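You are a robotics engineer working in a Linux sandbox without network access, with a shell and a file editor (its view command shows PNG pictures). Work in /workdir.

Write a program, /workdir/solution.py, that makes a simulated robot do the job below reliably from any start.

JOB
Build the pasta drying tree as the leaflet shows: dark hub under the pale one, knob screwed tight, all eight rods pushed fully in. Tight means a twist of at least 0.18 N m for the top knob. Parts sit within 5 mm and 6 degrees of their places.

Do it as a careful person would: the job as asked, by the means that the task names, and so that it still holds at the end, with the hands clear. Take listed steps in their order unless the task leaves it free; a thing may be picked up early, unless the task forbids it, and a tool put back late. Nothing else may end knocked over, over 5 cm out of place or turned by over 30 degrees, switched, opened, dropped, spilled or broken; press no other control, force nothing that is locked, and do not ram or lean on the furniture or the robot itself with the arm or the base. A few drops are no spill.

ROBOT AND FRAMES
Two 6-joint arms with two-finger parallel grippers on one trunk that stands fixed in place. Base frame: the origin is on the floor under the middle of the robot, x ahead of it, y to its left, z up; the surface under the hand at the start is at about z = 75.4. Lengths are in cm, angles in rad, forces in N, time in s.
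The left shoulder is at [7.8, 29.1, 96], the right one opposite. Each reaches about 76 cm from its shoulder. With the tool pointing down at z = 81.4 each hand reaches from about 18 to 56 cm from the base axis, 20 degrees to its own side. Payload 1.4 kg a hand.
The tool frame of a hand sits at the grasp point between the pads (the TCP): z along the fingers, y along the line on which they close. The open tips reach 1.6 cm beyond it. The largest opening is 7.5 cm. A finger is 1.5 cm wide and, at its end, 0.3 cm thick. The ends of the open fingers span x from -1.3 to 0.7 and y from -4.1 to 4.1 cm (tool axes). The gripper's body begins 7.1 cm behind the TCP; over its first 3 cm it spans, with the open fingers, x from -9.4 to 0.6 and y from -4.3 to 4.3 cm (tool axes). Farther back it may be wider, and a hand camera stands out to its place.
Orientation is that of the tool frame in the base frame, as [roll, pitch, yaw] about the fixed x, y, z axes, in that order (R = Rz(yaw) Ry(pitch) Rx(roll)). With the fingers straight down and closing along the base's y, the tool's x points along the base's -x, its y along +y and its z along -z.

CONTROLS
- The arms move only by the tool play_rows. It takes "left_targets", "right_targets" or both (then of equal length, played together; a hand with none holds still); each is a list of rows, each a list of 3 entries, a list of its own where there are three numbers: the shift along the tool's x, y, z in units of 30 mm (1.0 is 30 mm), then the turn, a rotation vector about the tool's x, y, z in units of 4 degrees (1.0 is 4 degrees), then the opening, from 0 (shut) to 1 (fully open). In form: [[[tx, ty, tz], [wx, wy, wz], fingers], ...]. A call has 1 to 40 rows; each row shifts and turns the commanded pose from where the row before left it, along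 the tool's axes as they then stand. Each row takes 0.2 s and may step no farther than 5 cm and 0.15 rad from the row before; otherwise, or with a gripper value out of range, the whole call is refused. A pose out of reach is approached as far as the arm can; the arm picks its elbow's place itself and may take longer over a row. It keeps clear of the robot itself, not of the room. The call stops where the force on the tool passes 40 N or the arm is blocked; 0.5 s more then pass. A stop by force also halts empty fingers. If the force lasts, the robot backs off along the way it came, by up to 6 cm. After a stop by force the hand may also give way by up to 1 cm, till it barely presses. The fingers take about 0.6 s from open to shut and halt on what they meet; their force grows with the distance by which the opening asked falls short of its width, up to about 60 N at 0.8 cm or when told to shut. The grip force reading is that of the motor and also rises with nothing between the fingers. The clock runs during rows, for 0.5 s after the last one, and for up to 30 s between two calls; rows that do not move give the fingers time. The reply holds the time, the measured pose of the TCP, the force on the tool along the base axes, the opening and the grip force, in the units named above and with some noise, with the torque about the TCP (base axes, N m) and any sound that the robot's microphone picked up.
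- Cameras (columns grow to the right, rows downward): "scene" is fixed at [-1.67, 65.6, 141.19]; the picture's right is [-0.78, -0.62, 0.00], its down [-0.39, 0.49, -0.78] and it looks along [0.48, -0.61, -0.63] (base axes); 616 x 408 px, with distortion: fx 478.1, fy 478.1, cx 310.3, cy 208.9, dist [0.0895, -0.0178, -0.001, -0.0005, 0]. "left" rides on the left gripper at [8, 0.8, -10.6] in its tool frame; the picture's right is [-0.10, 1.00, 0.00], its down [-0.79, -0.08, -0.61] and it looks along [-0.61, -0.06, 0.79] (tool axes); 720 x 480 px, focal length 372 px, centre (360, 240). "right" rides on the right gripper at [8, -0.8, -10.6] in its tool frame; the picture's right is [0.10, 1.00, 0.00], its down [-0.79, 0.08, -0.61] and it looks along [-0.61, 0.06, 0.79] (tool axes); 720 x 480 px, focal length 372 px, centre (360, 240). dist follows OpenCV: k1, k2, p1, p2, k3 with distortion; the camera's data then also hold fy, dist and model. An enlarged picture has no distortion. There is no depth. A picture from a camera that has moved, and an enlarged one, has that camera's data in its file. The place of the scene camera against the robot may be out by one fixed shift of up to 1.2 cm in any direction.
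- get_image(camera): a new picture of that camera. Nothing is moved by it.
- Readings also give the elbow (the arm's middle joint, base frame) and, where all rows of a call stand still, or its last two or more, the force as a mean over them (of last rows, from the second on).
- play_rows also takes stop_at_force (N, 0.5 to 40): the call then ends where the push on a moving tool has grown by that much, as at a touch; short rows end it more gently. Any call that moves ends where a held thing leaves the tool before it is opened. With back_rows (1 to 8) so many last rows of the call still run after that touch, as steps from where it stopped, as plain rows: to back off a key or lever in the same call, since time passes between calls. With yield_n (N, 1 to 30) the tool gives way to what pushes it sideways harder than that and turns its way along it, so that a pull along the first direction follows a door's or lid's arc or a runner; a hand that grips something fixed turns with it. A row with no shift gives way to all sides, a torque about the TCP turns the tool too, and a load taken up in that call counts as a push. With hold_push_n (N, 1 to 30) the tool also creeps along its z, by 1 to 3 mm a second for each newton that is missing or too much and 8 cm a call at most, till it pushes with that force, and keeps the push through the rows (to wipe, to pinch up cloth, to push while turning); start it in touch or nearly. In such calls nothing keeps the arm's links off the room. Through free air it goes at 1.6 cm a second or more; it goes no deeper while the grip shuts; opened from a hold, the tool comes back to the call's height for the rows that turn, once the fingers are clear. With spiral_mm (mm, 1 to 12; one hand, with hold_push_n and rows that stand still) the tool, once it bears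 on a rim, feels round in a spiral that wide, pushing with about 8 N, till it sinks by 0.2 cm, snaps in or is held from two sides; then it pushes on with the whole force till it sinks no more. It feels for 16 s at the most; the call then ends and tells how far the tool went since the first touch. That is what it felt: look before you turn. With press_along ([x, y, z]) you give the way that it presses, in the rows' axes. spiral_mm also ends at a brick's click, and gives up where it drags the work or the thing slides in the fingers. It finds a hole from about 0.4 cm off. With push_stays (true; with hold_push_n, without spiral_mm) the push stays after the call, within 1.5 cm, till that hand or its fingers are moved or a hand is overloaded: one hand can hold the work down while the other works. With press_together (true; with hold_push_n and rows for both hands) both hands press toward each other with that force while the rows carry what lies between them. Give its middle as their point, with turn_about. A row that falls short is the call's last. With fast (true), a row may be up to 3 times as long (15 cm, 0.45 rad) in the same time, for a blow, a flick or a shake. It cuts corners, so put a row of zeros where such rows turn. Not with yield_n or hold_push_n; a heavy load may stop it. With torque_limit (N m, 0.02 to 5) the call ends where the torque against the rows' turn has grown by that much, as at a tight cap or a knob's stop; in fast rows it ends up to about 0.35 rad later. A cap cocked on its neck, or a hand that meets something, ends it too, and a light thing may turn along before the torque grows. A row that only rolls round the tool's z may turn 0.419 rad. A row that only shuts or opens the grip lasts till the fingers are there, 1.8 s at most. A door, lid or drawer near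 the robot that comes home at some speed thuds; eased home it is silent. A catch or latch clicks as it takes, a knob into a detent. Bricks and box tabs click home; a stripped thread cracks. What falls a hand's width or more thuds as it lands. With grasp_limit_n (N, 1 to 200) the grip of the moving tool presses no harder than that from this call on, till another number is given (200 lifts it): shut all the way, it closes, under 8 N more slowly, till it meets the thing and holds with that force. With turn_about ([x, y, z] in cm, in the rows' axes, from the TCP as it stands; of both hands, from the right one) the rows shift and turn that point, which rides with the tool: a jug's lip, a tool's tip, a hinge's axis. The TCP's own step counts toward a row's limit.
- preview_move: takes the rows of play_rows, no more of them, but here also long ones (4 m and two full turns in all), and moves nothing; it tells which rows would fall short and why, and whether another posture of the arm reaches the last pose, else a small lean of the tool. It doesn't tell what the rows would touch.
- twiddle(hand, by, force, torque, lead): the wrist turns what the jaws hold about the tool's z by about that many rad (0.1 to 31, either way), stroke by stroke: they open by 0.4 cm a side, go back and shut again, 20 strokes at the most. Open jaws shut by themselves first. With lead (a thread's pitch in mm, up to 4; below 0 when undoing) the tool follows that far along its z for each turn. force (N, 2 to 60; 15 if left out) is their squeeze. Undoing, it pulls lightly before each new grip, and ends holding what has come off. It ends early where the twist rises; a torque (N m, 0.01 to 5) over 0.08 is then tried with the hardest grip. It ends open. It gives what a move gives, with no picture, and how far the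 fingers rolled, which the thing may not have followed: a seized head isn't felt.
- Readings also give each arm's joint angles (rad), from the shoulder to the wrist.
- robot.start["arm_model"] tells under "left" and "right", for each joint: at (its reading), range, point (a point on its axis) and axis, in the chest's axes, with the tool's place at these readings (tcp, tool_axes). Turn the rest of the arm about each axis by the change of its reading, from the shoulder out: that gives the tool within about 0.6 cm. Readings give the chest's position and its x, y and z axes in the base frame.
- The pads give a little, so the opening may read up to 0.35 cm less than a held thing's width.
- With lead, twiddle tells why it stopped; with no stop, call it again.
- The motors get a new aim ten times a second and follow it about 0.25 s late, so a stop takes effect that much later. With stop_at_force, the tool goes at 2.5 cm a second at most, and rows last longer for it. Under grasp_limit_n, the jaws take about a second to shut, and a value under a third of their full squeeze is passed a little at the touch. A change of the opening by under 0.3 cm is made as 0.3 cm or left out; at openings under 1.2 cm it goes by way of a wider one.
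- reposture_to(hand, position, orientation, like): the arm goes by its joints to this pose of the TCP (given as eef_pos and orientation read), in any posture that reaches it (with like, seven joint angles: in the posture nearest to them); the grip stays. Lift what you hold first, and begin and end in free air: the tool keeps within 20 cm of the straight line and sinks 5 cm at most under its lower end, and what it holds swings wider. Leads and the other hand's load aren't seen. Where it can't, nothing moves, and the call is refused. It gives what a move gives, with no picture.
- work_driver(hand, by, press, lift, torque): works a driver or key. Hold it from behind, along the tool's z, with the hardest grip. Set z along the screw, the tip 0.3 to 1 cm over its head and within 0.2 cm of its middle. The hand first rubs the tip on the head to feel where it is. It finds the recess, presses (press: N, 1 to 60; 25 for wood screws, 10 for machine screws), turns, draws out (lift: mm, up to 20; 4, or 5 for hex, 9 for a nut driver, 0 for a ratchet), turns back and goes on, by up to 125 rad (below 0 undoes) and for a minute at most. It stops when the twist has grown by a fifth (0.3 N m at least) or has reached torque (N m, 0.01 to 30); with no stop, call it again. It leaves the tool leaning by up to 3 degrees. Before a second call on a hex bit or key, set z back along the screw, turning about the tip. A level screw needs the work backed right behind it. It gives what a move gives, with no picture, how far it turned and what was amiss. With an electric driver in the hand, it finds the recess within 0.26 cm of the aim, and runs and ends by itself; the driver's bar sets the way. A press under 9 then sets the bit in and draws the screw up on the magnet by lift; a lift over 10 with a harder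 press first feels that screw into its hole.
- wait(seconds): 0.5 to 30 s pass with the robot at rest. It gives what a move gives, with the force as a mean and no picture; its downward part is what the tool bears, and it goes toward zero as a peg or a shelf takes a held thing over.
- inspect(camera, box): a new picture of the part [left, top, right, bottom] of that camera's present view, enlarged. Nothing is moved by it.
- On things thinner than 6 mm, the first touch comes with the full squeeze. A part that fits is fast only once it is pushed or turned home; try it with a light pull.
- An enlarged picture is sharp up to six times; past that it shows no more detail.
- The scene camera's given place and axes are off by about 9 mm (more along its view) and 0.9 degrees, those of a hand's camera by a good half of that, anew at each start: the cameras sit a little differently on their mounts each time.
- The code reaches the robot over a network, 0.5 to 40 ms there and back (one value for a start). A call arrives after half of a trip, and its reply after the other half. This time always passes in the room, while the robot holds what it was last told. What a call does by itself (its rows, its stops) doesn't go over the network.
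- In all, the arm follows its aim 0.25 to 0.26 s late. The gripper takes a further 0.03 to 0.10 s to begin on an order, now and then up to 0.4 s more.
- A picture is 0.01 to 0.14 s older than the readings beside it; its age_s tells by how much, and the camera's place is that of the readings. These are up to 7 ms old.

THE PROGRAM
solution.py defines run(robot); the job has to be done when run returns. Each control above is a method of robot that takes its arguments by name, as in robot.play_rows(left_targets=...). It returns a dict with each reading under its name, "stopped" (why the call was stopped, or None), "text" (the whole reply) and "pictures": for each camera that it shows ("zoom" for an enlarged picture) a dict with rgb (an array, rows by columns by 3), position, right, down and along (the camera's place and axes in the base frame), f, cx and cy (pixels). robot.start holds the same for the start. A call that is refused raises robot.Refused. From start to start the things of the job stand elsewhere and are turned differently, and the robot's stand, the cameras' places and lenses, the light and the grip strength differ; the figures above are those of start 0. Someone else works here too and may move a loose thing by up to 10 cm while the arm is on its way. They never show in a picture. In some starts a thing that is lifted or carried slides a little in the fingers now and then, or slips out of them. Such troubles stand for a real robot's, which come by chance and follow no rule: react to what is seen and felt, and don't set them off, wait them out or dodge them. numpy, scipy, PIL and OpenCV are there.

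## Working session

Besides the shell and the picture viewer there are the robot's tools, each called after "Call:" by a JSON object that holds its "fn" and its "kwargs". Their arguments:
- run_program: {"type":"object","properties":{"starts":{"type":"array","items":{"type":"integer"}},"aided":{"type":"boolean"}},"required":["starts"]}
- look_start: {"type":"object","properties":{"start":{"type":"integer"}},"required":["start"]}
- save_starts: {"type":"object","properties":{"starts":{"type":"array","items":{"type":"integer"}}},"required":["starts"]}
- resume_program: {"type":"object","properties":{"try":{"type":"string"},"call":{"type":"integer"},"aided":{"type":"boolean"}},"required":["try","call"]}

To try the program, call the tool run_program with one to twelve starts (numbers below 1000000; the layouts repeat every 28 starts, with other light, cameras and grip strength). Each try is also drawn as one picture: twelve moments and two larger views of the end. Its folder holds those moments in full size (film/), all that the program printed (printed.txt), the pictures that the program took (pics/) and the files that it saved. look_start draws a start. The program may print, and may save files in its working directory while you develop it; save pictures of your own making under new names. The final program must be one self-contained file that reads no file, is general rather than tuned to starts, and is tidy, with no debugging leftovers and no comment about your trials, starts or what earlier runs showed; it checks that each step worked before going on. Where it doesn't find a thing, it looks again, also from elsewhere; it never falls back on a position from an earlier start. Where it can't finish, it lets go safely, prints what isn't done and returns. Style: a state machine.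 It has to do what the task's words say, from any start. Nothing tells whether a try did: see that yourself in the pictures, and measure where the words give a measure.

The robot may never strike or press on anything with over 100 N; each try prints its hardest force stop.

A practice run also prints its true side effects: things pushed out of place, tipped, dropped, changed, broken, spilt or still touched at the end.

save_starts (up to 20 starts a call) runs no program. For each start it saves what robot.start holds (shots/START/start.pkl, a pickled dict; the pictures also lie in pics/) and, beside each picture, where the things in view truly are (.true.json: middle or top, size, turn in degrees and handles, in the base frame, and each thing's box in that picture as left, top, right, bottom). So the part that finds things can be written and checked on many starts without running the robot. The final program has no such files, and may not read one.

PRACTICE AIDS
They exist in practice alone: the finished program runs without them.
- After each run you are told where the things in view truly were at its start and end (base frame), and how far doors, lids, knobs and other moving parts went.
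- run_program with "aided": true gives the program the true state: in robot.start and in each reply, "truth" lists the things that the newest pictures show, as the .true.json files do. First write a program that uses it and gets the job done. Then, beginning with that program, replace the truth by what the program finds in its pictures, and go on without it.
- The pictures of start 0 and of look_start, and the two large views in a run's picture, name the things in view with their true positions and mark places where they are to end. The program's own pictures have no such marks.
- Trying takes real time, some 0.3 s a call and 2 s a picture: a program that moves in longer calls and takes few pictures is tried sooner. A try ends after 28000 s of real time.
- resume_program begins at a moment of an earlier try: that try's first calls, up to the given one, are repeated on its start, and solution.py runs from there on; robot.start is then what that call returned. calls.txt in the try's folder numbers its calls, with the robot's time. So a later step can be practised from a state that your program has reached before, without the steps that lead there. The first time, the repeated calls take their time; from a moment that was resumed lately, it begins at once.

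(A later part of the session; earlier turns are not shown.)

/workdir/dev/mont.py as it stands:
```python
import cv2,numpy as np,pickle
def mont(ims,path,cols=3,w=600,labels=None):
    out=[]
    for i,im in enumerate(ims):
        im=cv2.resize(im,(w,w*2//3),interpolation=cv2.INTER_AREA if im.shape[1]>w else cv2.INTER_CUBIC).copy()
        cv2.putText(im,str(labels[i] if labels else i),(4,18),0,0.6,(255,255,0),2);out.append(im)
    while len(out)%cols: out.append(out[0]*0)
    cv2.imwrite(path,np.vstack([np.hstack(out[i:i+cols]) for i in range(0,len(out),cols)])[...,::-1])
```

Call:
{"fn": "run_program", "kwargs": {"starts": [18,1], "aided": true}}

```text
start 18: the program ran to its end; ended at 45 s after 37 calls; force stops 0; side effects: pasta post is still touched; picture: runs/008_start18/film.png
truly, at the start (base frame, cm): square post middle [52.0, -29.0, 90.8], turned -90.0 degrees; dark hub middle [52.0, 26.0, 78.0], turned -90.0 degrees; drying rod middle [36.0, 24.5, 78.1], turned 0.0 degrees; drying rod middle [36.0, 28.7, 78.1], turned 0.0 degrees; drying rod middle [36.0, 32.9, 78.1], turned 0.0 degrees; drying rod middle [36.0, 37.1, 78.1], turned 0.0 degrees; pale hub middle [52.0, 35.5, 78.0], turned -90.0 degrees; drying rod middle [36.0, -18.5, 78.1], turned 0.0 degrees; drying rod middle [36.0, -22.7, 78.1], turned 0.0 degrees; drying rod middle [36.0, -26.9, 78.1], turned 0.0 degrees; drying rod middle [36.0, -31.1, 78.1], turned 0.0 degrees; top knob middle [49.4, -22.2, 78.2], turned -14.0 degrees; marble base middle [43.0, 3.0, 78.9], turned -90.0 degrees; blue work board middle [42.0, 3.0, 77.5], turned -90.0 degrees
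truly, at the end (base frame, cm): square post middle [35.8, 3.3, 93.9], turned -67.0 degrees; dark hub middle [52.0, 26.0, 78.0], turned -90.0 degrees; drying rod middle [36.0, 24.5, 78.1], turned 0.0 degrees; drying rod middle [36.0, 28.7, 78.1], turned 0.0 degrees; drying rod middle [36.0, 32.9, 78.1], turned 0.0 degrees; drying rod middle [36.0, 37.1, 78.1], turned 0.0 degrees; pale hub middle [52.0, 35.5, 78.0], turned -90.0 degrees; drying rod middle [36.0, -18.5, 78.1], turned 0.0 degrees; drying rod middle [36.0, -22.7, 78.1], turned 0.0 degrees; drying rod middle [36.0, -26.9, 78.1], turned 0.0 degrees; drying rod middle [36.0, -31.1, 78.1], turned 0.0 degrees; top knob middle [49.4, -22.2, 78.2], turned -14.0 degrees; marble base middle [43.0, 3.0, 78.9], turned -90.0 degrees; blue work board middle [42.0, 3.0, 77.5], turned -90.0 degrees; pasta tree leaflet middle [72.5, 3.0, 88.7], turned -90.0 degrees
p[ 51.9  -27.93  89.76] lag[-0.09 -0.74 -0.28  0.45 -0.03  0.04] F[ 0.6 -0.7 -1.5] M[ 0.01 -0.04  0.03] g1.7 60   
  #32 t37.0 R play n1 p[ 51.83 -27.92  90.74] lag[-0.09 -0.63 -0.61  0.95  0.    0.04] F[ 1.5 -0.3 -4.2] M[ 0.02 -0.24  0.01] g1.7 60   
  #33 t38.0 R play n2 p[ 51.82 -27.95  92.29] lag[-0.08 -0.36 -0.43 -0.24 -0.09  0.04] F[ 0.9  1.  -2.5] M[ 0.04 -0.09  0.05] g1.7 60   
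  #34 t39.1 R play n3 p[ 51.71 -27.95  94.47] lag[-0.07 -0.53 -0.57 -0.45 -0.07  0.05] F[-2.7 -0.1 -4.5] M[ 0.01 -0.1   0.  ] g1.7 59   
  #35 look right f372 hand[0. 0. 0. 0. 0. 0.] post:75/80 | post[-0.01 -0.    0.   -0.02 -0.09  0.25]
in hand [ 0.   -0.03 -0.02 -0.41 -0.6   0.81]
  #36 t44.8 R play n25 p[35.7   3.59 92.79] lag[ -0.74  10.51 -16.29  -0.05  23.44   5.34] F[-4.9 -3.3 -1.9] M[ 0.   -0.08  0.11] g1.7 60   right hand out of reach, approached as far as the arm can: row 21 (row 21: the arm would meet the other arm; short by 1.4 cm and 0.087 rad)
Traceback (most recent call last):
  File "solution.py", line 1033, in call
    self.reply = getattr(self.robot, control)(**arguments)
                 ~~~~~~~~~~~~~~~~~~~~~~~~~~~~^^^^^^^^^^^^^
  File "solution.py", line 1228, in g
    r=f(**k);s.last=r
Refused: row 1 steps farther than a row can; nothing moved

During handling of the above exception, another exception occurred:

Traceback (most recent call last):
  File "solution.py", line 1278, in run
    try: experiment(Tap(robot))
         ~~~~~~~~~~^^^^^^^^^^^^
  File "solution.py", line 1308, in experiment
    R.go(R.posture(want(3)));R.slide(want(1))
                             ~~~~~~~^^^^^^^^^
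  File "solution.py", line 979, in slide
    self.follow(self.postures(between(self.T, T, step)), free)
    ~~~~~~~~~~~^^^^^^^^^^^^^^^^^^^^^^^^^^^^^^^^^^^^^^^^^^^^^^^
  File "solution.py", line 952, in follow
    stopped = self.play(self.led(postures))
  File "solution.py", line 933, in play
    stopped = self.rig.call("play_rows", **{self.side + "_targets": self.rows(postures[i:i + 40])}, **options)
  File "solution.py", line 1235, in call
    st=_call(self,control,**k);r=self.reply
  File "solution.py", line 1035, in call
    raise Trouble(f"the robot refused: {refusal}")
<run_path>.Trouble: the robot refused: row 1 steps farther than a row can; nothing moved
wall 65 cpu 5 calls 37

start 1: the program ran to its end; ended at 43 s after 36 calls; force stops 0; side effects: pasta post is still touched; picture: runs/008_start1/film.png
truly, at the start (base frame, cm): square post middle [57.0, -29.0, 90.8], turned -90.0 degrees; dark hub middle [57.0, 26.0, 78.0], turned -90.0 degrees; drying rod middle [41.0, 24.5, 78.1], turned 0.0 degrees; drying rod middle [41.0, 28.7, 78.1], turned 0.0 degrees; drying rod middle [41.0, 32.9, 78.1], turned 0.0 degrees; drying rod middle [41.0, 37.1, 78.1], turned 0.0 degrees; pale hub middle [57.0, 35.5, 78.0], turned -90.0 degrees; drying rod middle [41.0, -18.5, 78.1], turned 0.0 degrees; drying rod middle [41.0, -22.7, 78.1], turned 0.0 degrees; drying rod middle [41.0, -26.9, 78.1], turned 0.0 degrees; drying rod middle [41.0, -31.1, 78.1], turned 0.0 degrees; top knob middle [56.1, -23.6, 78.2], turned -109.0 degrees; marble base middle [48.0, 3.0, 78.9], turned -90.0 degrees; blue work board middle [47.0, 3.0, 77.5], turned -90.0 degrees
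truly, at the end (base frame, cm): square post middle [52.9, -7.3, 99.2], turned -102.0 degrees; drying rod middle [41.0, 32.9, 78.1], turned 0.0 degrees; drying rod middle [41.0, 37.1, 78.1], turned 0.0 degrees; drying rod middle [41.0, -18.5, 78.1], turned 0.0 degrees; drying rod middle [41.0, -22.7, 78.1], turned 0.0 degrees; drying rod middle [41.0, -26.9, 78.1], turned 0.0 degrees; drying rod middle [41.0, -31.1, 78.1], turned 0.0 degrees; top knob middle [56.1, -23.6, 78.2], turned -109.0 degrees; marble base middle [48.0, 3.0, 78.9], turned -90.0 degrees; blue work board middle [47.0, 3.0, 77.5], turned -90.0 degrees; pasta tree leaflet middle [77.5, 3.0, 88.7], turned -90.0 degrees
 p[ 56.46 -29.79  89.91] lag[ 0.05 -0.59 -0.4   0.03  0.2  -0.15] F[ 0.   0.2 -2.1] M[ 0.   -0.16 -0.01] g1.72 54   
  #31 t37.5 R play n1 p[ 56.47 -29.81  90.86] lag[ 0.05 -0.64 -0.38  0.03  0.16 -0.15] F[ 0.5 -0.3 -3.4] M[ 0.04 -0.15 -0.01] g1.72 54   
  #32 t38.4 R play n2 p[ 56.47 -29.82  92.29] lag[ 0.09 -0.68 -0.38  0.09  0.24 -0.14] F[ 0.7  1.  -2.9] M[ 0.   -0.2  -0.04] g1.72 54   
  #33 t39.5 R play n3 p[ 56.27 -29.85  94.45] lag[ 0.13 -0.57 -0.7  -0.17  0.24 -0.15] F[-0.7  0.6 -4.9] M[ 0.02 -0.15 -0.05] g1.72 54   
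  #34 look right f372 hand[0. 0. 0. 0. 0. 0.] post:98/102 | post[-0.   -0.02  0.   -0.09 -0.    0.19]
in hand [-0.02  0.05 -0.02 -0.06 -0.36  1.44]
  #35 t43.1 R play n17 p[52.73 -8.06 98.09] lag[11.49  2.93 -3.95  2.   -0.65  8.95] F[ 0.1 -6.5 -0.1] M[ 0.13 -0.03  0.18] g1.72 54   right hand out of reach, approached as far as the arm can: row 14 (row 14: the arm would meet the other arm; short by 3.5 cm and 0.07 rad)
Traceback (most recent call last):
  File "solution.py", line 1033, in call
    self.reply = getattr(self.robot, control)(**arguments)
                 ~~~~~~~~~~~~~~~~~~~~~~~~~~~~^^^^^^^^^^^^^
  File "solution.py", line 1228, in g
    r=f(**k);s.last=r
Refused: row 1 steps farther than a row can; nothing moved

During handling of the above exception, another exception occurred:

Traceback (most recent call last):
  File "solution.py", line 1278, in run
    try: experiment(Tap(robot))
         ~~~~~~~~~~^^^^^^^^^^^^
  File "solution.py", line 1308, in experiment
    R.go(R.posture(want(3)));R.slide(want(1))
                             ~~~~~~~^^^^^^^^^
  File "solution.py", line 979, in slide
    self.follow(self.postures(between(self.T, T, step)), free)
    ~~~~~~~~~~~^^^^^^^^^^^^^^^^^^^^^^^^^^^^^^^^^^^^^^^^^^^^^^^
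  File "solution.py", line 952, in follow
    stopped = self.play(self.led(postures))
  File "solution.py", line 933, in play
    stopped = self.rig.call("play_rows", **{self.side + "_targets": self.rows(postures[i:i + 40])}, **options)
  File "solution.py", line 1235, in call
    st=_call(self,control,**k);r=self.reply
  File "solution.py", line 1035, in call
    raise Trouble(f"the robot refused: {refusal}")
<run_path>.Trouble: the robot refused: row 1 steps farther than a row can; nothing moved
wall 61 cpu 4 calls 36
```

```bash
cd /workdir; cut -c1-230 runs/008_start18/printed.txt | head -42; cat > dev/m.py <<'E'
import sys,glob,cv2
sys.path.insert(0,'/workdir/dev')
from mont import mont
# m.py run first last [cols] [w]: montage of overlays
run=glob.glob(f'/workdir/runs/{sys.argv[1]}*')[0];a,b=int(sys.argv[2]),int(sys.argv[3])
fs=[f for f in sorted(glob.glob(run+'/v*.jpg')) if a<=int(f.split('/')[-1][1:5])<=b]
mont([cv2.imread(f)[...,::-1] for f in fs],'/tmp/a.jpg',cols=int(sys.argv[4]) if len(sys.argv)>4 else 4,w=int(sys.argv[5]) if len(sys.argv)>5 else 480,labels=[f.split('/')[-1][1:7] for f in fs])
E
python3 dev/m.py 008_start18 0 99 4 400
```

```text
board [41.25  3.09 76.66] 3
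  #1 t3.2 L repo n0 p[ 29.7   15.88 102.92] lag[ 0.01  0.   -0.   -0.   -0.    0.  ] F[-0.8  0.2 -0.3] M[ 0.    0.01 -0.01] g7.5 0 {'hand': 'left', 'position': [30.116239769967603, 15.088435355132056, 102.85614819525621], 'orienta
  #2 t4.0 R repo n0 p[ 24.91  -8.51 103.09] lag[0. 0. 0. 0. 0. 0.] F[ 0.   0.3 -0.5] M[-0.01  0.01 -0.01] g7.5 0 {'hand': 'right', 'position': [25.775832311114307, -8.821083559316971, 102.81147835767936], 'orientation': [3.1365224
  #3 t6.7 L play n11 p[ 26.43  31.46 100.85] lag[ 0.4  -0.27  0.11 -0.14  0.31  0.31] F[ 2.4 -1.1  2.9] M[0.01 0.07 0.06] g7.5 0   
  #4 look left f372 hand[ 0.34 -0.52  0.19  0.39  0.37  0.09] board:101/114 base:89/108 dark hub:46/53 pale hub:42/52 rod 1:36/37 rod 2:34/35 rod 3:32/33 rod 4:30/31 | 
  #5 t10.0 R play n12 p[ 26.48 -30.03 101.04] lag[-0.19 -0.    0.15 -0.31 -0.29 -0.08] F[1.4 0.3 1.9] M[-0.02  0.04 -0.08] g7.5 0   
  #6 look right f372 hand[ 0.28 -0.34 -0.69  0.21 -0.37 -0.28] board:122/136 base:58/72 post:71/84 knob:16/19 rod 5:29/30 rod 6:28/29 rod 7:27/28 rod 8:26/27 | 
  #7 t13.7 R play n15 p[40.87  2.32 90.16] lag[ 0.33  0.34 -0.48  0.12  0.26  0.36] F[-5.  -4.7 -0.8] M[0.02 0.01 0.05] g7.5 0   
  #8 look right f372 hand[ 0.09 -0.12 -0.19  0.07 -0.24 -0.1 ] board:76/82 base:118/129 dark hub:14/16 rod 1:40/42 rod 2:34/36 rod 3:31/33 rod 4:24/27 | 
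  #9 look right f900 hand[ 0.01  0.01 -0.03  0.03  0.03  0.01] board:12/13 base:267/296 | base[ 0.02  0.01 -0.03  0.03 -0.01  0.45]
  #10 t17.8 R play n16 p[ 26.88 -30.26 101.31] lag[-0.25 -0.33  0.23  0.32 -0.29 -0.11] F[1.4 0.6 1.3] M[ 0.01  0.04 -0.04] g7.5 0   
  #11 t21.0 L play n13 p[39.87  6.41 91.33] lag[ 0.23  0.52 -0.36  0.01  0.14 -0.01] F[-2.8  3.  -1.5] M[-0.03 -0.02  0.01] g7.5 0   
  #12 look left f372 hand[-0.    0.19  0.03 -0.11  0.17  0.22] board:82/89 base:123/132 knob:11/14 rod 5:35/36 rod 6:28/31 rod 7:22/25 rod 8:17/20 | 
  #13 look left f902 hand[-0.01 -0.   -0.03 -0.03  0.02  0.02] board:9/9 base:257/291 | base[-0.   -0.01 -0.03 -0.04  0.    0.  ]
  #14 t22.2 R play n1 p[ 26.83 -30.21 101.32] lag[-0.03 -0.33  0.24  0.25 -0.08 -0.1 ] F[1.6 1.3 0.5] M[-0.03 -0.03 -0.01] g4.5 0   
  #15 t25.4 R play n13 p[ 46.02 -28.16  90.98] lag[ 0.18  0.13  0.25 -0.14  0.22  0.31] F[ 0.2 -0.1  1.9] M[-0.02  0.06  0.02] g4.5 0   
  #16 look right f372 hand[ 0.33  0.   -0.59  0.06  0.58  0.14] post:146/152 | post[ 0.8  -0.03  0.23 -0.16 -0.52  0.4 ]
  #17 t27.2 R play n6 p[ 51.85 -27.93  89.67] lag[-0.2   0.51 -0.54  0.26 -0.24 -0.24] F[-4.   0.2  1.9] M[-0.03 -0.02  0.  ] g4.5 0   
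  #18 t27.9 R play n1 p[ 51.95 -28.06  89.36] lag[-0.17  0.25 -0.38  0.21  0.27 -0.13] F[-2.2  0.2  0.5] M[0.05 0.05 0.03] g4.5 0   
  #19 t28.7 R play n1 p[ 51.84 -28.14  89.37] lag[-0.28 -0.36  0.1   0.03 -0.16 -0.11] F[ 3.   0.2 -0.4] M[0.03 0.09 0.04] g4.5 0   
  #20 t29.4 R play n1 p[ 51.9  -27.96  89.55] lag[-0.34 -0.29 -0.47  0.39 -0.24 -0.02] F[-1.2 -0.7 -4.7] M[-0.01 -0.11  0.  ] g4.5 0   
  #21 t30.1 R play n1 p[ 51.92 -28.23  89.52] lag[-0.09  0.31 -0.49  0.53  0.05 -0.1 ] F[-4.3  0.7  0.1] M[-0.01 -0.08  0.05] g4.5 0   
  #22 t30.8 R play n1 p[ 51.97 -28.06  89.48] lag[-0.1   0.18 -0.3   0.54 -0.54 -0.  ] F[-2.3 -1.1  0.1] M[ 0.   -0.02  0.  ] g4.5 0   
  #23 look right f372 hand[-0.08 -0.07  0.11  0.14 -0.24  0.04] post:107/111 | post[-0.19  0.07 -0.05 -0.02  0.3   0.46]
  #24 t31.7 R play n1 p[ 51.93 -27.94  89.49] lag[-0.15 -0.21  0.38 -0.   -0.26  0.07] F[ 2.2  0.3 -1.2] M[-0.01 -0.05 -0.05] g4.5 0   
  #25 t32.4 R play n1 p[ 51.68 -28.05  89.23] lag[ 0.02  0.32  0.04 -0.21  0.14  0.16] F[-0.9  0.5  1.4] M[ 0.    0.06 -0.05] g4.5 0   
  #26 t33.1 R play n1 p[ 51.91 -28.06  89.45] lag[-0.15  0.22 -0.32 -0.27 -0.29  0.13] F[-1.  -1.   3.4] M[0.05 0.13 0.02] g4.5 0   
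  #27 t33.8 R play n1 p[ 51.98 -28.04  89.64] lag[ 0.05 -0.28  0.12  0.11 -0.27 -0.3 ] F[ 2.9  0.3 -0.6] M[-0.01  0.05  0.02] g4.5 0   
  #28 t34.5 R play n1 p[ 51.85 -28.01  89.47] lag[ 0.14 -0.23  0.04  0.    0.28 -0.12] F[ 0.2 -0.5 -1.2] M[ 0.02 -0.03 -0.03] g4.5 0   
  #29 t35.5 R play n1 p[ 51.86 -28.    89.53] lag[ 0.06 -0.16  0.02  0.08  0.21  0.03] F[-0.1  0.2  0.6] M[-0.01 -0.1   0.02] g1.7 60 {'grasp_limit_n': 200}  
  #30 look right f372 hand[0. 0. 0. 0. 0. 0.] post:73/78 | post[-0.03 -0.04 -0.   -0.57 -0.5   1.  ]
  #31 t36.3 R play n1 p[ 51.9  -27.93  89.76] lag[-0.09 -0.74 -0.28  0.45 -0.03  0.04] F[ 0.6 -0.7 -1.5] M[ 0.01 -0.04  0.03] g1.7 60   
  #32 t37.0 R play n1 p[ 51.83 -27.92  90.74] lag[-0.09 -0.63 -0.61  0.95  0.    0.04] F[ 1.5 -0.3 -4.2] M[ 0.02 -0.24  0.01] g1.7 60   
  #33 t38.0 R play n2 p[ 51.82 -27.95  92.29] lag[-0.08 -0.36 -0.43 -0.24 -0.09  0.04] F[ 0.9  1.  -2.5] M[ 0.04 -0.09  0.05] g1.7 60   
  #34 t39.1 R play n3 p[ 51.71 -27.95  94.47] lag[-0.07 -0.53 -0.57 -0.45 -0.07  0.05] F[-2.7 -0.1 -4.5] M[ 0.01 -0.1   0.  ] g1.7 59   
  #35 look right f372 hand[0. 0. 0. 0. 0. 0.] post:75/80 | post[-0.01 -0.    0.   -0.02 -0.09  0.25]
in hand [ 0.   -0.03 -0.02 -0.41 -0.6   0.81]
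  #36 t44.8 R play n25 p[35.7   3.59 92.79] lag[ -0.74  10.51 -16.29  -0.05  23.44   5.34] F[-4.9 -3.3 -1.9] M[ 0.   -0.08  0.11] g1.7 60   right hand out of reach, approached as far as the arm can: row 21 (row 21: the arm would m
Traceback (most recent call last):
  File "solution.py", line 1033, in call
    self.reply = getattr(self.robot, control)(**arguments)
                 ~~~~~~~~~~~~~~~~~~~~~~~~~~~~^^^^^^^^^^^^^
```

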